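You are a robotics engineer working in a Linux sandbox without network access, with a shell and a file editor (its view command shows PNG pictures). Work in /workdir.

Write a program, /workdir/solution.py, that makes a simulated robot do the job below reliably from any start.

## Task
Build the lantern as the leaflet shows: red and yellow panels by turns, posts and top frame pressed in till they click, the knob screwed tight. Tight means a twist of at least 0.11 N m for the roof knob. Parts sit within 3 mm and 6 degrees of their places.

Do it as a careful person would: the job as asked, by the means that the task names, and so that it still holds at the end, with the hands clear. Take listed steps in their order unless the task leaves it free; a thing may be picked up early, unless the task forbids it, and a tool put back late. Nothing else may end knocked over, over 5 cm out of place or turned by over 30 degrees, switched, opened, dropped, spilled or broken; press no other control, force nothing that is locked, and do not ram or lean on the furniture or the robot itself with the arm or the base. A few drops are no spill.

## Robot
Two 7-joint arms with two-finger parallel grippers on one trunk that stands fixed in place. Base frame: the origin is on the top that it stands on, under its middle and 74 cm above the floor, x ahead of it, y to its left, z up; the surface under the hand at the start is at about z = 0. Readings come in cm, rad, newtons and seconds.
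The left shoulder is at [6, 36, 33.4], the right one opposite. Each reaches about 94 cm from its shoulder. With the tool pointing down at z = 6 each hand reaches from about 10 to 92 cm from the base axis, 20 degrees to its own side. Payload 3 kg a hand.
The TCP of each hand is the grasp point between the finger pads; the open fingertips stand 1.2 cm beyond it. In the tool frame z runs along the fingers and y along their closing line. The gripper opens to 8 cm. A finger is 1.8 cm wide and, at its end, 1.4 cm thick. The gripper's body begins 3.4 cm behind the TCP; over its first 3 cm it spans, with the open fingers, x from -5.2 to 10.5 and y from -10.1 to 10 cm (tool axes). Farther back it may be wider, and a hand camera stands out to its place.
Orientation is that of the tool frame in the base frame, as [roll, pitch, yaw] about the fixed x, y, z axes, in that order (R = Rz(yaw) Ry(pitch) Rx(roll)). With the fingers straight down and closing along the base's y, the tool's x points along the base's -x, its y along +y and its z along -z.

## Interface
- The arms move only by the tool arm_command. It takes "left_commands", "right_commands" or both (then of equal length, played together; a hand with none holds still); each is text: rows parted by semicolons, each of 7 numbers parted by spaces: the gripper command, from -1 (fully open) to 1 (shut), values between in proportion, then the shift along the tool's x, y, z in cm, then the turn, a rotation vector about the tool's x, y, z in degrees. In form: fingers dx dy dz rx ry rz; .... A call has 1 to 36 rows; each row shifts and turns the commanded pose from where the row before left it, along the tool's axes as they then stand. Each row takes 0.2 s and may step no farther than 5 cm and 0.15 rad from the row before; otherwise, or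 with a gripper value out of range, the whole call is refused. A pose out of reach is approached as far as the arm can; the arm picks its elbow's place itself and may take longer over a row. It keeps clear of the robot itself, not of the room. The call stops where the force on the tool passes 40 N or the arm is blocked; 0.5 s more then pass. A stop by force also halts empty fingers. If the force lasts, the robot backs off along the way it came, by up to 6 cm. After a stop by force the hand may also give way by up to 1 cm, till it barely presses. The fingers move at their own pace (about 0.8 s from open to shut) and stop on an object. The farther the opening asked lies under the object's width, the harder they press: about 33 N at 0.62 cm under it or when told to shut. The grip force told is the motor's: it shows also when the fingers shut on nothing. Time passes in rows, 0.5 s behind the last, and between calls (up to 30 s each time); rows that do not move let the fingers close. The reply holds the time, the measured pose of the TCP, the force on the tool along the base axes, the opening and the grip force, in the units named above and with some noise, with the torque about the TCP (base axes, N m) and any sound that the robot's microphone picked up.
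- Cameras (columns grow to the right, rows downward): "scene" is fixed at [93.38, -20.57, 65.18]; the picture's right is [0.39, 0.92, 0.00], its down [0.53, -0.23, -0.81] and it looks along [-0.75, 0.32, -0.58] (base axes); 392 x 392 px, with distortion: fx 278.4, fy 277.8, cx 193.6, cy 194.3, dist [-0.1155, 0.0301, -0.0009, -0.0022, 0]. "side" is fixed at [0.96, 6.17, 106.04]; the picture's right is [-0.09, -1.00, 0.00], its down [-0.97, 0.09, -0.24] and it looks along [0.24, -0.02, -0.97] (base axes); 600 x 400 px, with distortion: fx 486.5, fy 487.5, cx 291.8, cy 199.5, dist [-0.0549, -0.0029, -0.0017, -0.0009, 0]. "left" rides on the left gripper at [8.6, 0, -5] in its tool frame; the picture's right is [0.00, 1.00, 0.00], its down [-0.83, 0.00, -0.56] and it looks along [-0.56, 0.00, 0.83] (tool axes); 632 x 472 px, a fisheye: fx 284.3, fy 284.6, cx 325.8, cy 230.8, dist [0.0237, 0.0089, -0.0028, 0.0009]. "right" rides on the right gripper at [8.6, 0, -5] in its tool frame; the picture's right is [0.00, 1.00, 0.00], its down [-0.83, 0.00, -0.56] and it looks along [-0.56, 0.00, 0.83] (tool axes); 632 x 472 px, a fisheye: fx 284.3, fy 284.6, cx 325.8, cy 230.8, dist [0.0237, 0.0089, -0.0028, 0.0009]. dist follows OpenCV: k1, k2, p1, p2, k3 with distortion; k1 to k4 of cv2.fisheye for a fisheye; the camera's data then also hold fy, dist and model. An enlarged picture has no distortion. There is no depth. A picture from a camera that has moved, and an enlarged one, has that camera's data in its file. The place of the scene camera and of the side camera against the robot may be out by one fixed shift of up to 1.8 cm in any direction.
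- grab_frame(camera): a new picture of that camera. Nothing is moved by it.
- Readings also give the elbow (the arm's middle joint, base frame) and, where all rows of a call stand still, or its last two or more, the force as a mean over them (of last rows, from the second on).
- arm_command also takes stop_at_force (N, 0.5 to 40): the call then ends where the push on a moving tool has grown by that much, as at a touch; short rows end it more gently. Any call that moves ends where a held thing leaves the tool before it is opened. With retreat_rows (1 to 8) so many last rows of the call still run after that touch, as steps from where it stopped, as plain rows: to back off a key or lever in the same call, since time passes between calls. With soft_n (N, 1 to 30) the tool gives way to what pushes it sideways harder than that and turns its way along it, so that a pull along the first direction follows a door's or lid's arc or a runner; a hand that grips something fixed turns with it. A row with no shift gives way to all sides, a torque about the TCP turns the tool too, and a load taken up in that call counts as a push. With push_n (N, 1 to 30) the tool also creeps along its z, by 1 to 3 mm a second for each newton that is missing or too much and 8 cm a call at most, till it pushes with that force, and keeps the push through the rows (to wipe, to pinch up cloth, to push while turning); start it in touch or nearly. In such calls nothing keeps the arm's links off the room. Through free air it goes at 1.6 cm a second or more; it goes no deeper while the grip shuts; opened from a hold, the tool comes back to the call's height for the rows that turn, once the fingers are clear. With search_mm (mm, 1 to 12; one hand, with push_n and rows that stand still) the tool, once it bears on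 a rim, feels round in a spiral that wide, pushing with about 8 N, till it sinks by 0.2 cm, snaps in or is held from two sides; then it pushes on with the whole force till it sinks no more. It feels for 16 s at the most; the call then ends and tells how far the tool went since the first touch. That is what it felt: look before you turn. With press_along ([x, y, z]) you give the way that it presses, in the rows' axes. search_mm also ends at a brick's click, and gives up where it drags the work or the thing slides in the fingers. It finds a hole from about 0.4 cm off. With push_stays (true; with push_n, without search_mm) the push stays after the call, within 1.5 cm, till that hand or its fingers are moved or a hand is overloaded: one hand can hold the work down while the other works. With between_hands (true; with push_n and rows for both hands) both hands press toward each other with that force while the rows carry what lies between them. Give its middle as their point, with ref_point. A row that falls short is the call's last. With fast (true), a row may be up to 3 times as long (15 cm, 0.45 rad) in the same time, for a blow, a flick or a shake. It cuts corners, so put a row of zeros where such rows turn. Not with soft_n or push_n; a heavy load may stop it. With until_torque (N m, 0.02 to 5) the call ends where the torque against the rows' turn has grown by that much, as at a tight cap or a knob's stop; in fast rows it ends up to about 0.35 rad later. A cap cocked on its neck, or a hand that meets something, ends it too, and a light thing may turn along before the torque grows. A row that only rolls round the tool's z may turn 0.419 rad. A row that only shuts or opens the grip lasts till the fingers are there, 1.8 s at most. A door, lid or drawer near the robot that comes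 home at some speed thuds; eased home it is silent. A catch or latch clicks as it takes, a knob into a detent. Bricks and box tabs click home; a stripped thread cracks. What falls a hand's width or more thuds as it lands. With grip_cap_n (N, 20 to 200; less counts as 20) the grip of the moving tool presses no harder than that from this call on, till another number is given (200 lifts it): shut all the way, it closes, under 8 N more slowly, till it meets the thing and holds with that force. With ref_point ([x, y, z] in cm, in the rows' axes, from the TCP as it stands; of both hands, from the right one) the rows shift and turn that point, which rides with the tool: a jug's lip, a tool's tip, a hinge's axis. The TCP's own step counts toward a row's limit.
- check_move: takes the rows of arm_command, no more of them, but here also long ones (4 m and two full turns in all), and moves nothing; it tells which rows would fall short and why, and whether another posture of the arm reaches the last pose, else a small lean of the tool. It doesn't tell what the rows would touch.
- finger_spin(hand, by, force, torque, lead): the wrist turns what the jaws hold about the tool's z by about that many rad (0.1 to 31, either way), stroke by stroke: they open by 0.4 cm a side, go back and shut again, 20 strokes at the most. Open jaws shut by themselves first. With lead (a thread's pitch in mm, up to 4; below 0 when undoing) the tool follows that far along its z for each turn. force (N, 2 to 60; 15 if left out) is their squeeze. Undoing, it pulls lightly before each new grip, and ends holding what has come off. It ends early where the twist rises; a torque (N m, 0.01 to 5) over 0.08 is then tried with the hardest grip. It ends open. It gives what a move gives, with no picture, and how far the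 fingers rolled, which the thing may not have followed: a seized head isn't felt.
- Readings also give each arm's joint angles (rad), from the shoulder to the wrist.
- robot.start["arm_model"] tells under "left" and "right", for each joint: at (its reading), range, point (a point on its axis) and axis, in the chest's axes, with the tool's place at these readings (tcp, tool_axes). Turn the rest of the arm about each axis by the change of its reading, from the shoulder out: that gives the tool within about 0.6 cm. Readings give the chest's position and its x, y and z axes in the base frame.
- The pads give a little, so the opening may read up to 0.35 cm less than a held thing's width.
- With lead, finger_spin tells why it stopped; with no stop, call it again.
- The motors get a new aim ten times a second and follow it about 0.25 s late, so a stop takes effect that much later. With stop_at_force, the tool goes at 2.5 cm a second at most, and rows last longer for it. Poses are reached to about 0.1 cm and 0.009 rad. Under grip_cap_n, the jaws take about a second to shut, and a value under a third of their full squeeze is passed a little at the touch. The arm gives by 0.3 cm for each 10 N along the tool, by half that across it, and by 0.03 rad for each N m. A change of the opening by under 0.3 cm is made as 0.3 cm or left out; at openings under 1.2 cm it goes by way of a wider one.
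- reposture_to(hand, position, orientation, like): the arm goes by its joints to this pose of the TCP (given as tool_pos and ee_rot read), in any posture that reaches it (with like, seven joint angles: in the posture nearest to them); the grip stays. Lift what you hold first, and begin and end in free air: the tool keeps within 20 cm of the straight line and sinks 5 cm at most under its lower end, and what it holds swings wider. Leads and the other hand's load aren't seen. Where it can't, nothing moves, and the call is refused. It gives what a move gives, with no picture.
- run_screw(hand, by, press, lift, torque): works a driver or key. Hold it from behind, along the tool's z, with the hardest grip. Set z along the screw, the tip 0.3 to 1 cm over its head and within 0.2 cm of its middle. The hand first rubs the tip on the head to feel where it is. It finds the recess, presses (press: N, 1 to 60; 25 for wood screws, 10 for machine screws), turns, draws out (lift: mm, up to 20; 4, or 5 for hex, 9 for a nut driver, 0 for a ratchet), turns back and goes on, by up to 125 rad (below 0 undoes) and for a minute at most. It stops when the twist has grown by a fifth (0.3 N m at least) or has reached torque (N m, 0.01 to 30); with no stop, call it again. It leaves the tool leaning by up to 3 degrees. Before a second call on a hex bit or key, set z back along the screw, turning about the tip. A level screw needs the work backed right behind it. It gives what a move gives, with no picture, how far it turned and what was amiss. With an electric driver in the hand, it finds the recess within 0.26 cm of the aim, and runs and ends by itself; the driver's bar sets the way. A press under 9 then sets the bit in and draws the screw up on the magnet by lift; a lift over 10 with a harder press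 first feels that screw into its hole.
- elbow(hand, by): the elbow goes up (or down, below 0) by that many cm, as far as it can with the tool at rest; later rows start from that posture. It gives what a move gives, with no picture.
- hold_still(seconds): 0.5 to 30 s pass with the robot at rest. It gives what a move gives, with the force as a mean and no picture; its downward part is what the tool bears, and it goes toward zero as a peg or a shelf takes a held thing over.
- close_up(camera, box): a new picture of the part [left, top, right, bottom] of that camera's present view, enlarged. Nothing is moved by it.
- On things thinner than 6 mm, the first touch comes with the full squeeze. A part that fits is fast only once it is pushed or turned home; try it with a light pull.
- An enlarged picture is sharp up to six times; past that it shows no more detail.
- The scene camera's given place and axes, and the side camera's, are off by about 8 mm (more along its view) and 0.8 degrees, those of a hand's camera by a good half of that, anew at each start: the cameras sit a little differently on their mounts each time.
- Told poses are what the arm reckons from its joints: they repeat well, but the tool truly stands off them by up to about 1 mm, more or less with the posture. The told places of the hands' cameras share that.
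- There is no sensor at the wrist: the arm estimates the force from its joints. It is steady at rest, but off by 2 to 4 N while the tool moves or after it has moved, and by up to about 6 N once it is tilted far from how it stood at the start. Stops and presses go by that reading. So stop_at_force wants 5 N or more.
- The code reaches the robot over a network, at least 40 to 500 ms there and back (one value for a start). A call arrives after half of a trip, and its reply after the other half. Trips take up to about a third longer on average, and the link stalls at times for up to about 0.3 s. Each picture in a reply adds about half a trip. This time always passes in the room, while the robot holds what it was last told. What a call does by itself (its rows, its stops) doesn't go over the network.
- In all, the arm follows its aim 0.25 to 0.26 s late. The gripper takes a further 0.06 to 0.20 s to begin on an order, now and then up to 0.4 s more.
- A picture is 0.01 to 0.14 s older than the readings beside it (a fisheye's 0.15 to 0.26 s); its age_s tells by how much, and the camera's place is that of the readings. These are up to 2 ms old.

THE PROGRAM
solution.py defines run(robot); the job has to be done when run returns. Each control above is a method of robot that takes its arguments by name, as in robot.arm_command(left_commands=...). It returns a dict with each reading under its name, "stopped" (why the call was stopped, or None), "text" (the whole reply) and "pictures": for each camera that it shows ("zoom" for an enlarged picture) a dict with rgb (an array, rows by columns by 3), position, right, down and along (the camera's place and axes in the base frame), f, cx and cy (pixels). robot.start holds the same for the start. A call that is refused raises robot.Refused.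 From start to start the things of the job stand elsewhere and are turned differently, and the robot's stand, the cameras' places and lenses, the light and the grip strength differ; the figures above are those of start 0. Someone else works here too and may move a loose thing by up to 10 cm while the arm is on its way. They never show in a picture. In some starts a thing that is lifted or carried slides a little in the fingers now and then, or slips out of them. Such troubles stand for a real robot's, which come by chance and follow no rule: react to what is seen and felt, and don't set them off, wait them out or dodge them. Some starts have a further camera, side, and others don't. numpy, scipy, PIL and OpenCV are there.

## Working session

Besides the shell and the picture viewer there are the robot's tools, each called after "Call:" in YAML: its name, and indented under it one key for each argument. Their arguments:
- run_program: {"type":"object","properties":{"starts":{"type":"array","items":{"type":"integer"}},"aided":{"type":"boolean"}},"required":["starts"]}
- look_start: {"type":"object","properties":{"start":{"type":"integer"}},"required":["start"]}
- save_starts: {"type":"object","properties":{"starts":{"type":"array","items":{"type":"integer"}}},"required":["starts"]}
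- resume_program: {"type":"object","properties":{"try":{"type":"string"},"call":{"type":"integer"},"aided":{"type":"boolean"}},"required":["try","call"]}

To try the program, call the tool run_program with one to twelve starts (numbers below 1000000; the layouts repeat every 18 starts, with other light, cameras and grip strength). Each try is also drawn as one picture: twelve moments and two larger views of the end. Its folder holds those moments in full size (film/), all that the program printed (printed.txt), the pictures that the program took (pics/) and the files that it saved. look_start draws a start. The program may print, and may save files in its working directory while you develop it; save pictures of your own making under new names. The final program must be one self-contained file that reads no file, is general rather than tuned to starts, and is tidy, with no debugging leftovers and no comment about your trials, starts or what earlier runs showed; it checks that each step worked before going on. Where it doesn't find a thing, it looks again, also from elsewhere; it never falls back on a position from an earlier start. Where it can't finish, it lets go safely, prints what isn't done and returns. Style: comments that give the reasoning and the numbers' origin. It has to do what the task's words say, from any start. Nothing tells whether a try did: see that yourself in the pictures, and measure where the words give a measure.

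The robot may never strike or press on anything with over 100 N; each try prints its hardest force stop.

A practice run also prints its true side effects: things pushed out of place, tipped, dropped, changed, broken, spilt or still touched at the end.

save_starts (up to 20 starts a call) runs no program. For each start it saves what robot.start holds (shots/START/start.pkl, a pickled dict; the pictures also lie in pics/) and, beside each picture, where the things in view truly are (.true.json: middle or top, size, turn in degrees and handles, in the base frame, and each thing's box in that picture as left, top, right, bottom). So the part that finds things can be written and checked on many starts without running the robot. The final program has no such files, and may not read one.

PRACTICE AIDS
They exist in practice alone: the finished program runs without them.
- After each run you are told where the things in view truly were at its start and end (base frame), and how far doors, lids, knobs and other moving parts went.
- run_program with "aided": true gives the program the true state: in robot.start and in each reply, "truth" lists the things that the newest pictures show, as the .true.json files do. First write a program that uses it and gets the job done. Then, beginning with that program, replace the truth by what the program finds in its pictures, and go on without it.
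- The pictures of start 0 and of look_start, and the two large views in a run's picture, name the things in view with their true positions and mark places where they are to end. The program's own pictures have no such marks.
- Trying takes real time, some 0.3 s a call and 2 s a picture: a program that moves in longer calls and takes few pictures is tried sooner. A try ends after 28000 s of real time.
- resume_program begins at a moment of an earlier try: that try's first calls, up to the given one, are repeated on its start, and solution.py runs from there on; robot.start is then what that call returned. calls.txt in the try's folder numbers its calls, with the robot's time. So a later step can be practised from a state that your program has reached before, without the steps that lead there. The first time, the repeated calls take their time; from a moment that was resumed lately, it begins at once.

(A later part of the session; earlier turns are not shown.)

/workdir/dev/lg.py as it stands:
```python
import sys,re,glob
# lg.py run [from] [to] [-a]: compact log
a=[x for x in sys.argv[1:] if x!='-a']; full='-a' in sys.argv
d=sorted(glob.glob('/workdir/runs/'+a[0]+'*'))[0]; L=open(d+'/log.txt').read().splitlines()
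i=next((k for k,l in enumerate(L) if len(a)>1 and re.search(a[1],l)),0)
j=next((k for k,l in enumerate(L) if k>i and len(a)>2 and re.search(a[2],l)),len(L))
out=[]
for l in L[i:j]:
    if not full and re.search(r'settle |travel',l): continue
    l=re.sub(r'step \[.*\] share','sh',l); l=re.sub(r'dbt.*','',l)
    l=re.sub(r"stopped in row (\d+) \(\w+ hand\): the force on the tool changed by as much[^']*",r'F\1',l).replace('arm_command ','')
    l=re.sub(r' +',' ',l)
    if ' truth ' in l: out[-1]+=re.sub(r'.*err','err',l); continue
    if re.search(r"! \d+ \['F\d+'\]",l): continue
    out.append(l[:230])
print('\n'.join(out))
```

```bash
cd /workdir && python3 dev/lg.py 035_start83 "===== yellow" | cut -c1-210 | sed -n 1,150p
```

```text
 799 ===== yellow panel (50.45 40.64 0.60 T0.0 y90.9) 1144.3 call 655
 799 twisted [ 1.787 -0.106 -1.023 2.616 -0.171 0.592 -1.658]
 802 UNTWIST left (42.01 5.68 39.96 t0.1 h-56 y-45) [ 0.684 -0.274 0.014 2.192 0.003 1.223 -0.082]
 803 WAY 0.2 left (50.45 40.64 9.50 t0.0 h91 y-89) -> (38.94 10.08 10.12 t0.1 h-53 y152) True 0.3
 808 fit#77 yellow panel (50.57 40.51 0.60 T1.5 y90.2) sh 1.00 n50 err [0.02 0. 0. ] tilt 2 yaw -90.0
 813 gripped yellow panel 0.26 [ 0.006 -0. 0.039]
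 820 fit#78 yellow panel framed (40.94 13.60 16.25 T0.4 y-27.3) sh 0.87 n40 err [ 0.01 0.01 -0.05] tilt 0 yaw 152.0
 822 fit#79 lantern (36.54 5.45 0.00 T0.1 y-27.7) sh 0.79 n310 
 822 lean [('fish', 2), ('fish', 1), ('fish', 1)] [([36.4, 5.4, 1.2], -88.0)]
 833 touch -0.052 [-0.043 -0.05 ] [0.5 1. 2.2]
 839 fit#80 yellow panel (38.94 10.05 1.22 T0.2 y-27.7) sh 1.00 n60 err [ 0.15 -0.04 0.02] tilt 0 yaw 152.0
 839 ===== yellow panel (42.06 40.50 0.60 T0.0 y90.9) 1200.0 call 687
 839 twisted [ 1.166 -0.126 -0.634 2.67 -0.134 0.586 -2.981]
 842 UNTWIST left (42.01 14.29 39.99 t0.3 h106 y-32) [ 0.497 -0.435 0.038 2.34 0.019 1.232 -0.028]
 843 WAY 2.3 left (42.06 40.50 9.50 t0.0 h-89 y91) -> (31.35 5.22 10.10 t0.1 h-90 y-88) True 0.3
 848 fit#81 yellow panel (42.21 40.41 0.60 T1.6 y90.2) sh 1.00 n50 err [ 0.06 -0.08 -0. ] tilt 2 yaw -90.0
 851 gripped yellow panel 0.24 [-0.079 0. 0.026]
 855 ! 701 ['heard: thud', 'stopped in row 15 (left hand): the held thing left the tool; the commanded pose is now the measured one']
 855 SETBACK the yellow panel slipped out
 855 ===== yellow panel (32.45 25.57 0.15 t90.0 h-180 y45) 1229.7 call 701
 859 seek yellow panel (37.22 27.76 0.75 t90.0 h65 y-70) 0.85
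 866 seek yellow panel (37.40 28.26 0.75 t90.0 h65 y-70) 0.889
 870 fit#82 yellow panel framed (37.42 27.89 0.78 t90.0 h64 y54) sh 0.59 n88 err [ 0.02 0.05 -0.62] tilt 94 yaw 153.0
 870 fit#83 yellow panel framed (32.06 16.85 0.73 t90.1 h-116 y91) sh 0.52 n73 err [-0.55 -1.1 -0.66] tilt 94 yaw 153.0
 870 fit#84 yellow panel framed (37.42 27.89 0.78 t90.0 h64 y54) sh 0.60 n89 err [ 0.02 0.05 -0.62] tilt 94 yaw 153.0
 870 fit#85 yellow panel framed (32.06 16.84 0.72 t90.1 h-116 y93) sh 0.50 n71 err [-0.55 -1.11 -0.66] tilt 94 yaw 153.0
 871 fit#86 yellow panel framed (32.53 17.82 0.70 t90.1 h-116 y98) sh 0.50 n74 err [-0.08 -0.13 -0.69] tilt 94 yaw 153.0
 871 fit#87 yellow panel framed (37.42 27.89 0.77 t89.8 h64 y117) sh 0.59 n87 err [ 0.01 0.04 -0.65] tilt 94 yaw 153.0
 871 fit#88 yellow panel framed (32.53 17.82 0.69 t90.2 h-116 y100) sh 0.50 n74 err [-0.08 -0.13 -0.69] tilt 94 yaw 153.0
 871 fit#89 yellow panel framed (37.42 27.89 0.77 t89.8 h64 y118) sh 0.59 n87 err [ 0.01 0.04 -0.65] tilt 94 yaw 153.0
 871 fit#90 yellow panel framed (32.13 16.96 0.98 t94.0 h-116 y-90) sh 0.84 n122 err [-0.44 -1.02 -0.04] tilt 94 yaw 153.0
 871 fit#91 yellow panel framed (37.49 27.83 1.74 t86.2 h64 y-91) sh 0.97 n143 err [ 0.06 0. -0.03] tilt 94 yaw 153.0
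 871 identify yellow panel (37.49 27.83 1.74 t86.2 h64 y-91) 0.966 0.921 #91
 871 in the way None None
 871 ===== yellow panel (37.49 27.83 1.74 t86.2 h64 y-91) 1244.7 call 713
 872 twisted [-0.14 -0.468 0.857 2.759 0.183 0.869 2.073]
 876 UNTWIST left (42.03 17.05 39.97 t0.1 h-123 y-33) [ 0.469 -0.475 0.014 2.375 0.003 1.241 -0.103]
 882 seek yellow panel (31.54 17.09 0.75 t90.0 h-116 y109) 0.852
 892 seek yellow panel (37.05 28.05 0.75 t90.0 h63 y-72) 0.861
 895 fit#92 yellow panel framed (37.18 27.62 0.84 t89.7 h64 y137) sh 0.40 n59 err [-0.22 -0.22 -0.59] tilt 94 yaw 153.0
 895 fit#93 yellow panel framed (31.90 16.76 0.78 t90.3 h-116 y147) sh 0.43 n62 err [-0.7 -1.19 -0.59] tilt 94 yaw 153.0
 895 fit#94 yellow panel framed (37.18 27.62 0.84 t89.7 h64 y137) sh 0.40 n59 err [-0.22 -0.22 -0.59] tilt 94 yaw 153.0
 895 fit#95 yellow panel framed (31.89 16.72 0.78 t90.3 h-116 y143) sh 0.42 n61 err [-0.71 -1.23 -0.59] tilt 94 yaw 153.0
 895 fit#96 yellow panel framed (31.92 16.80 0.76 t90.4 h-116 y149) sh 0.40 n58 err [-0.68 -1.15 -0.6 ] tilt 94 yaw 153.0
 895 fit#97 yellow panel framed (37.20 27.63 0.86 t89.6 h64 y141) sh 0.43 n63 err [-0.21 -0.22 -0.58] tilt 94 yaw 153.0
 895 fit#98 yellow panel framed (31.96 16.92 0.78 t90.3 h-116 y140) sh 0.41 n59 err [-0.64 -1.03 -0.59] tilt 94 yaw 153.0
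 895 fit#99 yellow panel framed (37.40 28.14 0.85 t89.8 h64 y139) sh 0.46 n68 err [ 0. 0.29 -0.57] tilt 94 yaw 153.0
 895 fit#100 yellow panel framed (32.12 16.96 0.75 t93.9 h-116 y-48) sh 0.65 n96 err [-0.45 -1.02 -0.27] tilt 94 yaw 153.0
 895 fit#101 yellow panel framed (37.45 27.86 1.72 t86.0 h64 y-88) sh 0.86 n128 err [ 0.01 0.04 -0.07] tilt 94 yaw 153.0
 895 identify yellow panel (37.45 27.86 1.72 t86.0 h64 y-88) 0.865 0.797 #101
 895 in the way None None
 895 ===== yellow panel (37.45 27.86 1.72 t86.0 h64 y-88) 1274.0 call 728
 902 seek yellow panel (31.70 16.92 0.75 t90.0 h-113 y112) 0.864
 909 seek yellow panel (32.14 16.59 0.75 t90.0 h-112 y113) 0.841
 912 fit#102 yellow panel framed (37.19 27.63 0.84 t89.7 h64 y138) sh 0.41 n60 err [-0.21 -0.22 -0.59] tilt 94 yaw 153.0
 912 fit#103 yellow panel framed (31.88 16.70 0.78 t90.2 h-116 y144) sh 0.40 n57 err [-0.71 -1.25 -0.59] tilt 94 yaw 153.0
 912 fit#104 yellow panel framed (37.19 27.63 0.84 t89.7 h64 y139) sh 0.41 n60 err [-0.21 -0.21 -0.59] tilt 94 yaw 153.0
 912 fit#105 yellow panel framed (31.89 16.70 0.78 t90.2 h-116 y145) sh 0.39 n56 err [-0.71 -1.25 -0.59] tilt 94 yaw 153.0
 912 fit#106 yellow panel framed (31.88 16.70 0.78 t90.3 h-116 y144) sh 0.41 n59 err [-0.71 -1.25 -0.59] tilt 94 yaw 153.0
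 913 fit#107 yellow panel framed (37.44 28.15 0.87 t89.8 h64 y144) sh 0.44 n65 err [ 0.04 0.3 -0.56] tilt 94 yaw 153.0
 913 fit#108 yellow panel framed (31.88 16.70 0.78 t90.4 h-116 y145) sh 0.40 n57 err [-0.71 -1.25 -0.58] tilt 94 yaw 153.0
 913 fit#109 yellow panel framed (37.20 27.63 0.86 t89.6 h64 y139) sh 0.42 n62 err [-0.21 -0.22 -0.58] tilt 94 yaw 153.0
 913 fit#110 yellow panel framed (37.47 27.87 1.77 t85.8 h64 y-88) sh 0.86 n128 err [ 0.04 0.05 -0.03] tilt 94 yaw 153.0
 913 fit#111 yellow panel framed (32.13 17.00 0.97 t93.9 h-116 y-90) sh 0.82 n122 err [-0.43 -0.98 -0.05] tilt 94 yaw 153.0
 913 identify yellow panel (37.47 27.87 1.77 t85.8 h64 y-88) 0.865 0.831 #111
 913 in the way None None
 913 ===== yellow panel (37.47 27.87 1.77 t85.8 h64 y-88) 1294.6 call 740
 919 seek yellow panel (32.04 17.38 0.75 t90.0 h-112 y113) 0.855
 927 seek yellow panel (31.64 17.21 0.75 t90.0 h-116 y109) 0.872
 931 fit#112 yellow panel framed (37.16 27.63 0.84 t89.7 h64 y138) sh 0.39 n57 err [-0.25 -0.22 -0.59] tilt 94 yaw 153.0
 931 fit#113 yellow panel framed (31.88 16.75 0.79 t90.3 h-116 y146) sh 0.40 n57 err [-0.72 -1.2 -0.59] tilt 94 yaw 153.0
 931 fit#114 yellow panel framed (37.39 28.18 0.83 t89.9 h64 y130) sh 0.45 n66 err [-0. 0.33 -0.58] tilt 94 yaw 153.0
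 931 fit#115 yellow panel framed (31.97 16.98 0.79 t90.1 h-116 y131) sh 0.37 n54 err [-0.63 -0.98 -0.6 ] tilt 94 yaw 153.0
 931 fit#116 yellow panel framed (31.94 16.92 0.78 t90.2 h-116 y140) sh 0.40 n57 err [-0.66 -1.03 -0.6 ] tilt 94 yaw 153.0
 931 fit#117 yellow panel framed (37.39 28.17 0.85 t89.8 h64 y142) sh 0.43 n64 err [-0.01 0.32 -0.57] tilt 94 yaw 153.0
 931 fit#118 yellow panel framed (32.12 17.00 0.99 t93.9 h-116 y90) sh 0.82 n122 err [-0.45 -0.98 -0.04] tilt 94 yaw 153.0
 931 fit#119 yellow panel framed (37.46 27.87 1.77 t85.9 h64 y92) sh 0.89 n132 err [ 0.02 0.06 -0.02] tilt 94 yaw 153.0
 931 identify yellow panel (37.46 27.87 1.77 t85.9 h64 y92) 0.892 0.83 #119
 931 in the way None None
 931 ===== yellow panel (37.46 27.87 1.77 t85.9 h64 y92) 1315.4 call 752
 937 seek yellow panel (32.32 17.40 0.75 t90.0 h-113 y112) 0.849
 946 seek yellow panel (36.93 28.17 0.75 t90.0 h64 y-71) 0.846
 950 fit#120 yellow panel framed (37.18 27.62 0.83 t89.7 h64 y135) sh 0.41 n60 err [-0.23 -0.22 -0.59] tilt 94 yaw 153.0
 950 fit#121 yellow panel framed (31.89 16.74 0.79 t90.2 h-116 y148) sh 0.40 n58 err [-0.71 -1.21 -0.59] tilt 94 yaw 153.0
 950 fit#122 yellow panel framed (37.18 27.62 0.83 t89.7 h64 y135) sh 0.42 n61 err [-0.23 -0.22 -0.59] tilt 94 yaw 153.0
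 950 fit#123 yellow panel framed (31.89 16.73 0.79 t90.2 h-116 y147) sh 0.42 n60 err [-0.71 -1.22 -0.59] tilt 94 yaw 153.0
 951 fit#124 yellow panel framed (31.89 16.74 0.79 t90.3 h-116 y145) sh 0.42 n60 err [-0.71 -1.21 -0.58] tilt 94 yaw 153.0
 951 fit#125 yellow panel framed (37.18 27.63 0.86 t89.6 h64 y138) sh 0.42 n61 err [-0.23 -0.21 -0.58] tilt 94 yaw 153.0
 951 fit#126 yellow panel framed (31.90 16.79 0.76 t90.4 h-116 y150) sh 0.40 n57 err [-0.7 -1.16 -0.6 ] tilt 94 yaw 153.0
 951 fit#127 yellow panel framed (37.18 27.63 0.86 t89.6 h64 y138) sh 0.42 n61 err [-0.23 -0.21 -0.58] tilt 94 yaw 153.0
 951 fit#128 yellow panel framed (37.46 27.85 1.75 t86.0 h64 y92) sh 0.87 n129 err [ 0.02 0.03 -0.03] tilt 94 yaw 153.0
 951 fit#129 yellow panel framed (32.12 16.97 0.97 t93.8 h-116 y90) sh 0.82 n122 err [-0.45 -1.01 -0.06] tilt 94 yaw 153.0
 951 identify yellow panel (37.46 27.85 1.75 t86.0 h64 y92) 0.872 0.764 #129
 951 in the way None None
 951 ===== yellow panel (37.46 27.85 1.75 t86.0 h64 y92) 1337.0 call 764
 956 seek yellow panel (31.62 17.20 0.75 t90.0 h-117 y108) 0.871
 964 seek yellow panel (36.95 28.08 0.75 t90.0 h64 y-71) 0.884
 967 fit#130 yellow panel framed (37.21 27.72 0.86 t89.6 h64 y147) sh 0.43 n63 err [-0.19 -0.13 -0.58] tilt 94 yaw 153.0
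 967 fit#131 yellow panel framed (31.96 16.91 0.79 t90.1 h-116 y132) sh 0.38 n55 err [-0.64 -1.04 -0.6 ] tilt 94 yaw 153.0
 967 fit#132 yellow panel framed (31.96 16.93 0.79 t90.2 h-116 y140) sh 0.40 n58 err [-0.63 -1.03 -0.59] tilt 94 yaw 153.0
 967 fit#133 yellow panel framed (37.21 27.72 0.88 t89.5 h64 y147) sh 0.44 n65 err [-0.19 -0.13 -0.57] tilt 94 yaw 153.0
 967 fit#134 yellow panel framed (31.92 16.77 0.79 t90.3 h-116 y150) sh 0.43 n62 err [-0.68 -1.18 -0.58] tilt 94 yaw 153.0
 967 fit#135 yellow panel framed (37.39 28.16 0.86 t89.7 h64 y137) sh 0.48 n71 err [ 0. 0.3 -0.57] tilt 94 yaw 153.0
 967 fit#136 yellow panel framed (37.20 27.75 0.85 t89.6 h64 y146) sh 0.34 n50 err [-0.2 -0.1 -0.59] tilt 94 yaw 153.0
 967 fit#137 yellow panel framed (31.91 16.77 0.79 t90.2 h-116 y152) sh 0.44 n64 err [-0.69 -1.18 -0.59] tilt 94 yaw 153.0
 967 fit#138 yellow panel framed (32.14 16.98 0.99 t93.8 h-116 y-91) sh 0.82 n122 err [-0.43 -1. -0.05] tilt 94 yaw 153.0
 967 fit#139 yellow panel framed (37.46 27.86 1.75 t86.0 h64 y-89) sh 0.90 n133 err [ 0.03 0.04 -0.04] tilt 94 yaw 153.0
 967 identify yellow panel (37.46 27.86 1.75 t86.0 h64 y-89) 0.899 0.84 #139
 967 in the way None None
 967 ===== yellow panel (37.46 27.86 1.75 t86.0 h64 y-89) 1358.6 call 776
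 972 seek yellow panel (36.30 28.07 0.75 t90.0 h70 y-65) 0.869
 979 seek yellow panel (37.05 28.27 0.75 t90.0 h64 y-71) 0.861
 983 fit#140 yellow panel framed (37.21 27.73 0.86 t89.6 h64 y142) sh 0.41 n61 err [-0.2 -0.11 -0.58] tilt 94 yaw 153.0
 983 fit#141 yellow panel framed (31.89 16.78 0.79 t90.3 h-116 y144) sh 0.47 n67 err [-0.71 -1.17 -0.59] tilt 94 yaw 153.0
 983 fit#142 yellow panel framed (31.94 16.93 0.79 t90.3 h-116 y139) sh 0.40 n57 err [-0.66 -1.02 -0.58] tilt 94 yaw 153.0
 983 fit#143 yellow panel framed (37.38 28.16 0.85 t89.8 h64 y138) sh 0.44 n65 err [-0.01 0.31 -0.57] tilt 94 yaw 153.0
 983 fit#144 yellow panel framed (31.95 16.94 0.79 t90.2 h-116 y137) sh 0.40 n57 err [-0.65 -1.01 -0.59] tilt 94 yaw 153.0
 983 fit#145 yellow panel framed (37.38 28.16 0.85 t89.8 h64 y137) sh 0.45 n67 err [-0.01 0.31 -0.57] tilt 94 yaw 153.0
 983 fit#146 yellow panel framed (37.24 27.84 0.86 t89.5 h64 y150) sh 0.39 n58 err [-0.17 -0. -0.58] tilt 94 yaw 153.0
 983 fit#147 yellow panel framed (31.95 16.95 0.80 t90.1 h-116 y121) sh 0.38 n55 err [-0.64 -1. -0.59] tilt 94 yaw 153.0
 983 fit#148 yellow panel framed (32.10 17.00 0.97 t93.8 h-116 y-90) sh 0.82 n122 err [-0.47 -0.98 -0.06] tilt 94 yaw 153.0
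 983 fit#149 yellow panel framed (37.43 27.87 1.74 t86.0 h64 y-88) sh 0.88 n130 err [-0. 0.06 -0.04] tilt 94 yaw 153.0
 983 identify yellow panel (37.43 27.87 1.74 t86.0 h64 y-88) 0.878 0.801 #149
 983 in the way None None
 983 ===== yellow panel (37.43 27.87 1.74 t86.0 h64 y-88) 1379.5 call 788
 989 seek yellow panel (31.64 16.99 0.75 t90.0 h-114 y111) 0.86
 997 seek yellow panel (36.93 28.19 0.75 t90.0 h64 y-71) 0.857
1001 fit#150 yellow panel framed (37.21 27.72 0.85 t89.6 h64 y143) sh 0.45 n66 err [-0.19 -0.13 -0.58] tilt 94 yaw 153.0
1001 fit#151 yellow panel framed (31.88 16.70 0.79 t90.2 h-116 y140) sh 0.40 n58 err [-0.72 -1.25 -0.59] tilt 94 yaw 153.0
1001 fit#152 yellow panel framed (37.18 27.63 0.83 t89.7 h64 y135) sh 0.41 n60 err [-0.22 -0.22 -0.59] tilt 94 yaw 153.0
1001 fit#153 yellow panel framed (31.91 16.77 0.79 t90.2 h-116 y142) sh 0.46 n66 err [-0.69 -1.18 -0.59] tilt 94 yaw 153.0
1001 fit#154 yellow panel framed (31.97 16.94 0.79 t90.2 h-116 y139) sh 0.39 n56 err [-0.64 -1.02 -0.59] tilt 94 yaw 153.0
1001 fit#155 yellow panel framed (37.39 28.16 0.84 t89.8 h64 y136) sh 0.47 n69 err [-0. 0.31 -0.58] tilt 94 yaw 153.0
1001 fit#156 yellow panel framed (31.97 16.95 0.79 t90.2 h-116 y141) sh 0.40 n57 err [-0.63 -1. -0.59] tilt 94 yaw 153.0
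1001 fit#157 yellow panel framed (37.39 28.17 0.84 t89.8 h64 y136) sh 0.48 n71 err [ 0. 0.31 -0.58] tilt 94 yaw 153.0
1001 fit#158 yellow panel framed (32.14 16.98 0.99 t93.8 h-116 y-91) sh 0.82 n122 err [-0.44 -1. -0.04] tilt 94 yaw 153.0
1002 fit#159 yellow panel framed (37.46 27.86 1.76 t86.0 h64 y-89) sh 0.86 n128 err [ 0.03 0.04 -0.03] tilt 94 yaw 153.0
1002 identify yellow panel (37.46 27.86 1.76 t86.0 h64 y-89) 0.865 0.784 #159
1002 in the way None None
1002 ===== yellow panel (37.46 27.86 1.76 t86.0 h64 y-89) 1400.7 call 800
1007 seek yellow panel (31.59 16.96 0.75 t90.0 h-115 y110) 0.857
1013 seek yellow panel (36.95 28.22 0.75 t90.0 h64 y-71) 0.847
1017 fit#160 yellow panel framed (37.19 27.66 0.85 t89.7 h64 y140) sh 0.42 n61 err [-0.21 -0.19 -0.58] tilt 94 yaw 153.0
1017 fit#161 yellow panel framed (31.90 16.75 0.79 t90.2 h-116 y145) sh 0.42 n61 err [-0.7 -1.21 -0.58] tilt 94 yaw 153.0
1017 fit#162 yellow panel framed (37.16 27.61 0.84 t89.7 h64 y136) sh 0.39 n57 err [-0.24 -0.24 -0.59] tilt 94 yaw 153.0
1017 fit#163 yellow panel framed (31.90 16.76 0.78 t90.3 h-116 y146) sh 0.45 n64 err [-0.7 -1.19 -0.59] tilt 94 yaw 153.0
1017 fit#164 yellow panel framed (31.96 16.93 0.79 t90.2 h-116 y140) sh 0.41 n59 err [-0.64 -1.02 -0.59] tilt 94 yaw 153.0
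1017 fit#165 yellow panel framed (37.37 28.17 0.85 t89.7 h64 y139) sh 0.43 n63 err [-0.01 0.32 -0.58] tilt 94 yaw 153.0
1017 fit#166 yellow panel framed (31.90 16.79 0.77 t90.4 h-116 y150) sh 0.42 n61 err [-0.71 -1.16 -0.59] tilt 94 yaw 153.0
1017 fit#167 yellow panel framed (37.40 28.15 0.86 t89.8 h64 y141) sh 0.45 n66 err [ 0. 0.3 -0.56] tilt 94 yaw 153.0
```

View /workdir/runs/035_start83/film.png

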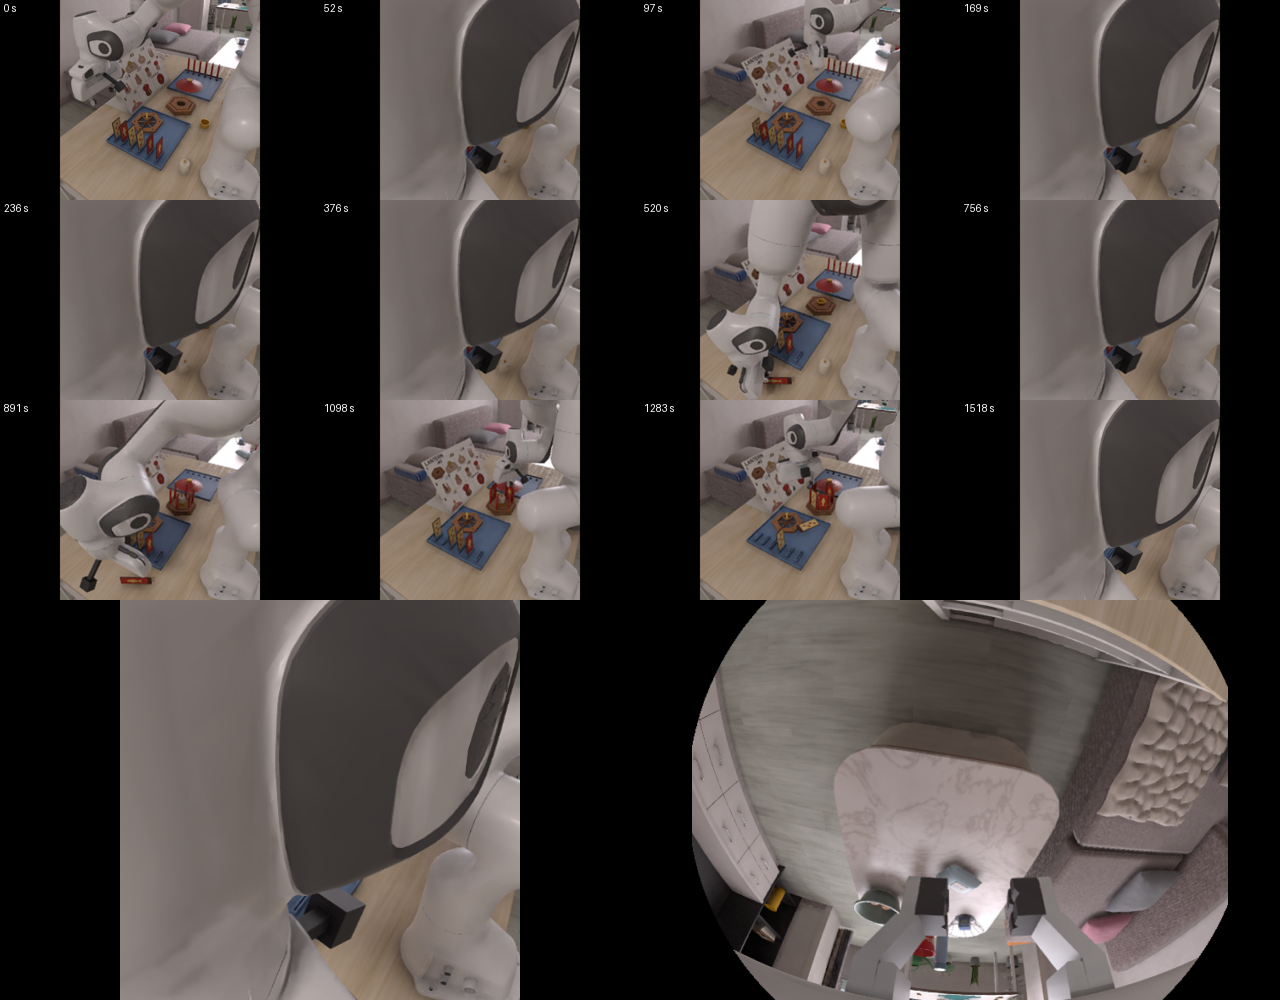

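```bash
cd /workdir && cat dev/cp.py; python3 dev/lg.py 035_start89 "===== red" | grep -v "fit#.*framed.*sh 0\.[0-5]" | cut -c1-200 | sed -n 1,130p
```

```text
exec(open('/workdir/dev/t1.py').read())
import glob
K={k.name:k for k in (TRAY,LEAFLET,BASE,HOLDER,CANDLE,POST,RED,YELLOW,FRAME,ROOF,KNOB)}
class R: start=pickle.load(open('/workdir/shots/0/start.pkl','rb'))
def restore(run,call):
    cp=pickle.load(open('/workdir/runs/%s/cp%04d.pkl'%(run,call),'rb'))
    b=Builder(R()); t=b.table; b.link.readings.update(cp['readings'])
    k=dict(K); k['lantern']=Lantern(tuple((K[n],np.array(p)) for n,p in cp['parts']))
    for n,p,known,sd in cp['things']:
        t.things.append(Thing(k[n],np.array(p),known)); t.things[-1].set_down=sd
    t.lantern=t.of(k['lantern'])[0]; t.stands={K[n]:list(np.array(v)) for n,v in cp['stands'].items()}; t.stands[YELLOW]=t.stands[RED]
    t.racks=balls(np.vstack([*apply(np.array(t.stands[POST]),UP[None]),*apply(np.array(t.stands[RED]),lattice(range(-2,3),[0],[1]))]),0.7)
    for arm,(m,c,f,busy) in zip(b.arms,cp['arms']): arm.mount,arm.table,arm.fingers=np.array(m),np.array(c),f
    return b
 517 ===== red panel (36.11 30.56 0.60 T0.0 y90.2) 635.8 call 488
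 519 twisted [-0.323 -0.892 1.211 2.573 0.52 1.171 1.614]
 521 UNTWIST right (41.98 -9.01 39.94 t0.1 h63 y46) [ 0.641 -0.339 0.002 2.255 0.002 1.225 -0.164]
 521 WAY 2.9 right (36.11 30.56 9.50 t0.0 h-90 y90) -> (29.78 -0.85 10.14 t0.1 h-31 y156) True 0.3
 526 fit#46 red panel (36.00 30.48 0.60 T1.8 y90.4) sh 1.00 n50 err [-0.08 -0.02 -0.01] tilt 2 yaw -89.0
 530 gripped red panel 0.25 [-0.005 -0. -0.091]
 537 fit#47 red panel framed (31.52 2.86 16.41 T0.2 y155.5) sh 0.91 n42 err [-0.06 -0.04 -0.09] tilt 0 yaw -24.0
 539 fit#48 lantern (27.74 -5.57 -0.00 T0.1 y36.1) sh 0.86 n714 
 539 lean [] [([27.7, -5.5, 1.2], -84.0)]
 549 touch 1.06 [0.047 0.048] [-0.2 1.1 1.4]
 551 pressed 1.06 [-0.003 -0.002] [ 0.7 1.7 -0.1] 6
 555 fit#49 red panel framed (31.51 2.81 16.14 T0.3 y156.4) sh 0.87 n40 err [-0.01 -0.01 -0.06] tilt 0 yaw -23.0
 571 fit#50 red panel framed (31.54 2.82 16.18 T0.4 y156.0) sh 0.85 n85 err [ 0.02 -0. -0.02] tilt 0 yaw -23.0
 571 fit#51 red panel framed (31.59 2.81 16.27 T0.4 y156.0) sh 0.84 n84 err [ 0.05 -0.01 0.07] tilt 0 yaw -23.0
 571 fit#52 red panel framed (31.56 2.82 16.20 T0.4 y155.9) sh 0.84 n84 err [ 0.04 -0.01 0. ] tilt 0 yaw -23.0
 573 fit#53 lantern (27.78 -5.58 -0.03 T0.1 y36.1) sh 0.86 n711 
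 573 lean [] [([27.7, -5.5, 1.2], -84.0)]
 588 touch 0.026 [0.107 0.051] [-1. 0.7 1.9]
 593 fit#54 red panel (29.88 -0.83 1.14 T0.2 y156.5) sh 1.00 n60 err [-0.03 -0.01 -0.06] tilt 0 yaw -23.0
 593 ===== red panel (23.51 30.51 0.60 T0.0 y90.2) 720.9 call 543
 597 WAY 11.2 right (23.51 30.51 10.20 t10.0 h0 y-180) -> (35.95 30.48 10.20 t10.0 h-180 y0) False 4.4
 602 fit#55 red panel (23.47 30.36 0.58 T0.7 y90.4) sh 0.83 n30 err [-0.07 -0.04 -0.02] tilt 1 yaw -89.0
 606 gripped red panel 4.39 [-0.07 0. -0.067]
 619 fit#56 red panel framed (36.00 30.49 15.69 T1.0 y-89.5) sh 1.00 n74 err [ 0. -0.01 -0.01] tilt 1 yaw 91.0
 632 touch -0.019 [0.002 0.079] [0.2 2.9 0.4]
 634 ===== red panel (35.95 30.48 0.60 T0.0 y-89.6) 763.5 call 566
 635 WAY 4.2 right (35.95 30.48 10.20 t0.0 h-90 y90) -> (30.81 -9.79 10.77 t0.1 h-149 y36) True 0.3
 641 fit#57 red panel (35.94 30.51 0.60 T0.1 y-89.6) sh 1.00 n50 err [-0.05 0.01 -0. ] tilt 0 yaw 91.0
 646 gripped red panel 0.25 [-0.04 -0. 0.004]
 653 fit#58 red panel framed (33.16 -13.16 16.05 T0.2 y-144.1) sh 0.93 n43 err [-0.04 -0.05 -0.05] tilt 0 yaw 36.0
 655 fit#59 lantern (27.70 -5.59 0.02 T0.1 y36.0) sh 0.80 n334 
 655 lean [('fish', 0)] [([27.7, -5.5, 1.2], -84.0)]
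 669 touch -0.03 [0.079 0.053] [0.1 1.1 1.8]
 675 fit#60 red panel (30.77 -9.78 1.24 T2.8 y-144.0) sh 0.98 n59 err [0.01 0.03 0.04] tilt 3 yaw 36.0
 675 LEANS
 689 fit#61 red panel (30.76 -9.80 1.24 T0.5 y-143.9) sh 0.98 n59 err [-0.07 -0.06 0.04] tilt 0 yaw 36.0
 689 ===== red panel (19.31 30.49 0.60 T0.0 y90.2) 831.3 call 611
 691 way? 16.0 right (19.31 30.49 10.20 t15.0 h0 y-180) -> (35.94 30.51 10.20 t15.0 h0 y-180) False right hand would fall short: row 7, 8, 9, 10 (row 7: the arm would meet the other arm; short by 0.9 
 692 way? 17.0 right (19.31 30.49 10.90 t15.0 h0 y-180) -> (35.94 30.51 10.90 t15.0 h-180 y0) False right hand would fall short: row 7, 8, 9, 10 (row 7: the arm would meet the other arm; short by 1.6 
 694 WAY 18.3 right (19.31 30.49 10.90 t20.0 h0 y-180) -> (35.94 30.51 10.90 t20.0 h0 y-180) False 4.4
 699 fit#62 red panel (19.15 30.31 0.57 T1.3 y90.2) sh 1.00 n50 err [-0.12 -0. -0.03] tilt 2 yaw -89.0
 702 gripped red panel 4.39 [ 0.028 0. -0.056]
 703 ! 628 ['stopped in row 4 (right hand): the held thing left the tool; the commanded pose is now the measured one']
 703 SETBACK the red panel slipped out
 703 ===== red panel (16.44 30.25 0.15 t90.0 h-180 y45) 851.9 call 628
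 705 twisted [ 0.045 0.672 1.18 1.808 -0.288 1.208 -1.843]
 707 UNTWIST right (41.97 18.02 39.99 t0.1 h26 y64) [ 0.96 0.288 0.028 1.511 -0.007 1.344 -0.133]
 713 seek red panel (18.78 30.40 0.75 t90.0 h175 y40) 0.744
 717 twisted [ 0.028 0.25 1.084 2.225 -0.106 0.492 -3.569]
 720 UNTWIST right (42.05 17.95 40.06 t0.1 h-77 y64) [ 0.949 0.284 0.037 1.517 -0.009 1.34 -0.134]
 723 seek red panel (25.54 29.90 0.60 T0.0 y91.8) 0.718
 725 fit#63 red panel framed (27.70 29.96 8.86 t40.7 h1 y-88) sh 0.71 n91 err [ 0.01 0.08 -0.11] tilt 41 yaw -89.0
 725 fit#64 red panel framed (20.44 30.15 -0.21 T38.8 y-89.3) sh 0.70 n103 err [-0.22 0.22 -0.73] tilt 41 yaw -89.0
 725 fit#65 red panel framed (20.45 29.83 0.17 T39.5 y-88.5) sh 0.81 n120 err [-0.15 0.09 -0.39] tilt 41 yaw -89.0
 725 fit#66 red panel framed (27.76 29.96 8.97 t40.8 h1 y-88) sh 0.69 n88 err [0.07 0.08 0.01] tilt 41 yaw -89.0
 725 identify red panel (20.45 29.83 0.17 T39.5 y-88.5) 0.811 0.873 #66
 726 in the way yellow panel (40.31 30.57 0.60 T0.0 y90.2)
 731 WAY 9.8 left (40.31 30.57 10.20 t20.0 h0 y-180) -> (35.94 30.51 10.20 t20.0 h0 y-180) False 4.4
 736 fit#67 yellow panel (40.28 30.51 0.60 T0.6 y90.4) sh 1.00 n50 err [ 0.12 0. -0. ] tilt 1 yaw -90.0
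 741 gripped yellow panel 4.4 [ 0.057 -0. 0.036]
 745 fit#68 yellow panel framed (36.03 30.47 15.51 T0.5 y90.7) sh 0.88 n65 err [ 0.19 -0.05 -0.09] tilt 1 yaw -89.0
 755 touch 1.522 [0.062 0.019] [ 0.8 -0.2 0.5]
 758 fit#69 yellow panel framed (35.95 30.57 15.63 T0.5 y90.6) sh 0.96 n71 err [ 0.11 -0.04 -0.07] tilt 0 yaw -90.0
 778 fit#70 yellow panel framed (35.96 30.57 15.63 T0.5 y90.3) sh 0.85 n123 err [ 0.12 -0.04 0.03] tilt 0 yaw -90.0
 778 fit#71 yellow panel framed (35.96 30.57 15.63 T0.5 y90.3) sh 0.85 n123 err [ 0.11 -0.04 0.03] tilt 0 yaw -90.0
 778 fit#72 yellow panel framed (35.96 30.57 15.63 T0.5 y90.2) sh 0.85 n122 err [ 0.12 -0.04 0.03] tilt 0 yaw -90.0
 793 touch 1.558 [ 0.048 -0.033] [-0.2 0. 1. ]
 797 fit#73 yellow panel framed (35.96 30.52 15.55 T0.2 y90.7) sh 1.00 n74 err [ 0.14 -0.08 -0.05] tilt 0 yaw -90.0
 810 touch 1.547 [ 0.032 -0.043] [0.4 0.3 0.9]
 814 fit#74 yellow panel framed (35.95 30.61 15.56 T0.1 y90.3) sh 0.97 n72 err [ 0.14 -0.09 -0.04] tilt 0 yaw -90.0
 838 fit#75 yellow panel framed (35.99 30.61 15.57 T0.3 y90.1) sh 0.86 n124 err [ 0.16 0.01 -0.13] tilt 0 yaw -90.0
 838 fit#76 yellow panel framed (35.99 30.61 15.57 T0.2 y90.1) sh 0.86 n124 err [ 0.17 0.01 -0.13] tilt 0 yaw -90.0
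 838 fit#77 yellow panel framed (35.99 30.62 15.57 T0.1 y90.1) sh 0.84 n122 err [ 0.18 0.01 -0.13] tilt 0 yaw -90.0
 853 touch 1.592 [-0.096 0.019] [ 0.9 -0.5 1. ]
 856 fit#78 yellow panel framed (35.96 30.50 15.56 T0.0 y90.6) sh 1.00 n74 err [ 0.07 -0.1 -0.04] tilt 0 yaw -89.0
 866 touch 1.557 [-0. 0.025] [ 1.1 -0.1 2.6]
 870 fit#79 yellow panel framed (35.93 30.51 15.59 T0.1 y90.1) sh 0.96 n71 err [ 0.12 -0.09 -0.01] tilt 1 yaw -90.0
 893 fit#80 yellow panel framed (35.95 30.52 15.59 T0.1 y90.3) sh 0.86 n125 err [ 0.14 -0.08 -0.01] tilt 0 yaw -90.0
 893 fit#81 yellow panel framed (35.95 30.52 15.59 T0.1 y90.4) sh 0.87 n126 err [ 0.14 -0.08 -0.01] tilt 0 yaw -90.0
 893 fit#82 yellow panel framed (35.95 30.52 15.59 T0.1 y90.4) sh 0.86 n124 err [ 0.14 -0.08 -0.01] tilt 0 yaw -90.0
 907 touch 1.576 [ 0.016 -0.05 ] [ 0.5 -0.3 2.6]
 907 SETBACK the yellow panel doesn't go in
 911 fit#83 yellow panel framed (40.11 30.47 15.53 T0.2 y90.4) sh 0.92 n68 err [ 0.13 -0.02 -0.07] tilt 0 yaw -90.0
 926 touch -0.035 [ 0.044 -0.101] [ 0.6 -0.8 0.7]
 928 ===== red panel (20.45 29.83 0.17 T39.5 y-88.5) 1119.5 call 779
 932 seek red panel (19.66 29.27 0.75 t90.0 h-153 y72) 0.797
 936 twisted [ 0.112 -0.298 0.773 2.534 -0.309 1.426 -0.637]
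 938 UNTWIST left (42.02 16.96 39.94 t0.1 h-177 y-36) [ 0.471 -0.475 0.014 2.375 0.005 1.239 -0.147]
 944 seek red panel (30.48 32.25 2.80 t90.0 h26 y-154) 0.513
 949 fit#84 red panel framed (28.15 29.78 9.15 t41.5 h1 y-90) sh 0.74 n96 err [ 0.51 -0.06 0.23] tilt 42 yaw -89.0
 949 fit#85 red panel framed (20.54 29.52 0.01 T40.7 y-89.0) sh 0.79 n108 err [ 0.12 -0.13 -0.62] tilt 42 yaw -89.0
 949 identify red panel (20.54 29.52 0.01 T40.7 y-89.0) 0.788 0.826 #85
 949 in the way yellow panel (40.28 30.51 0.60 T0.6 y90.4)
 955 fit#86 yellow panel (40.24 30.52 0.59 T0.9 y90.3) sh 1.00 n50 err [ 0.16 0. -0.01] tilt 2 yaw -90.0
 956 twisted [ 0.784 -0.243 -0.646 2.466 -0.11 1.129 -2.908]
 959 UNTWIST left (42.01 30.43 40.01 t0.0 h82 y-8) [ 0.143 -0.616 0.009 2.482 0.005 1.276 0.01 ]
 960 WAY 15.5 left (40.09 30.49 10.19 t19.1 h-0 y0) -> (35.94 30.51 10.20 t20.0 h0 y0) False 4.4
 962 fit#87 yellow panel (40.37 30.55 0.59 T1.8 y90.3) sh 1.00 n50 err [ 0.2 0.05 -0.02] tilt 2 yaw -90.0
 966 gripped yellow panel 4.39 [-0.001 -0. 0.02 ]
 970 fit#88 yellow panel framed (36.03 30.49 15.53 T0.9 y90.3) sh 1.00 n74 err [0.16 0.04 0.03] tilt 1 yaw -89.0
 975 touch 1.564 [ 0.039 -0.015] [ 1.1 -0.5 0.8]
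 978 fit#89 yellow panel framed (35.97 30.51 15.62 T0.3 y90.4) sh 1.00 n74 err [ 0.2 0. -0.08] tilt 1 yaw -89.0
 999 fit#90 yellow panel framed (35.97 30.52 15.66 T0.2 y90.6) sh 0.88 n128 err [0.19 0. 0.06] tilt 1 yaw -89.0
 999 fit#91 yellow panel framed (35.96 30.52 15.68 T0.2 y90.7) sh 0.90 n130 err [0.17 0. 0.08] tilt 1 yaw -89.0
 999 fit#92 yellow panel framed (35.97 30.52 15.66 T0.3 y90.7) sh 0.92 n134 err [0.19 0. 0.06] tilt 1 yaw -89.0
1006 touch 1.6 [ 0.017 -0.007] [ 0.2 -1. 2.7]
1009 fit#93 yellow panel framed (35.94 30.50 15.56 T0.3 y90.3) sh 0.91 n67 err [ 0.17 0.02 -0.04] tilt 1 yaw -90.0
1019 touch -0.023 [ 0.018 -0.007] [1.5 0.6 2.4]
1021 ===== red panel (20.54 29.52 0.01 T40.7 y-89.0) 1246.9 call 851
1026 seek red panel (18.57 28.46 0.75 t90.0 h-149 y76) 0.742
1035 seek red panel (30.61 32.03 2.80 t90.0 h24 y-156) 0.547
1039 fit#94 red panel framed (28.59 29.83 9.54 t41.6 h1 y91) sh 0.81 n109 err [ 0.94 -0.01 0.62] tilt 42 yaw -89.0
1039 fit#95 red panel framed (20.57 29.73 0.52 T41.6 y90.7) sh 0.98 n129 err [ 0.22 -0.02 -0.16] tilt 42 yaw -89.0
1039 identify red panel (20.57 29.73 0.52 T41.6 y90.7) 0.985 0.914 #95
1042 in the way yellow panel (27.71 30.53 0.60 T0.0 y90.2)
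1045 way? 13.3 right (27.71 30.53 10.90 t0.0 h-90 y90) -> (40.33 30.55 10.89 t0.0 h-90 y90) True right hand would fall short: row 11, 12 (row 11: the arm would meet the other arm; short by 3.7 cm and 
1049 way? 13.7 right (27.71 30.53 10.90 t0.0 h-90 y90) -> (40.33 30.55 10.89 t0.0 h90 y-90) True right hand would fall short: row 11, 12 (row 11: the arm would meet the other arm; short by 3.7 cm and 
1050 WAY 14.0 right (27.71 30.53 11.60 t0.0 h0 y-180) -> (40.33 30.55 11.59 t0.0 h-180 y0) False 4.4
1058 fit#96 yellow panel (27.53 30.37 0.58 T2.6 y90.2) sh 0.98 n49 err [-0.02 -0.03 -0.03] tilt 3 yaw -89.0
1061 gripped yellow panel 4.37 [-0.06 -0. 0.047]
1072 fit#97 yellow panel framed (40.34 30.47 15.53 T0.5 y-89.2) sh 0.91 n67 err [-0.01 -0.02 -0.07] tilt 0 yaw 91.0
1081 touch 1.569 [ 0.025 -0.006] [0.3 0.8 0.8]
1085 fit#98 yellow panel framed (40.30 30.55 15.65 T0.4 y-89.4) sh 0.89 n66 err [ 0.01 -0.01 -0.05] tilt 1 yaw 90.0
1099 fit#99 yellow panel framed (40.31 30.56 15.65 T0.4 y-89.4) sh 0.90 n128 err [ 0.02 -0.01 0.05] tilt 1 yaw 90.0
1099 fit#100 yellow panel framed (40.31 30.56 15.66 T0.4 y-89.3) sh 0.90 n128 err [ 0.01 -0.01 0.06] tilt 1 yaw 90.0
1099 fit#101 yellow panel framed (40.31 30.56 15.65 T0.3 y-89.3) sh 0.90 n128 err [ 0.02 -0.01 0.05] tilt 1 yaw 90.0
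1115 touch 1.612 [0.02 0.062] [0.9 3.1 0.2]
1119 fit#102 yellow panel framed (40.25 30.47 15.53 T0.3 y-90.0) sh 0.89 n66 err [-0.03 0. 0.03] tilt 1 yaw 90.0
1130 touch 1.598 [0.054 0.014] [0.3 2. 1.3]
1134 fit#103 yellow panel framed (40.28 30.47 15.56 T0.2 y-89.7) sh 0.91 n67 err [-0.04 -0.02 -0.04] tilt 0 yaw 90.0
```

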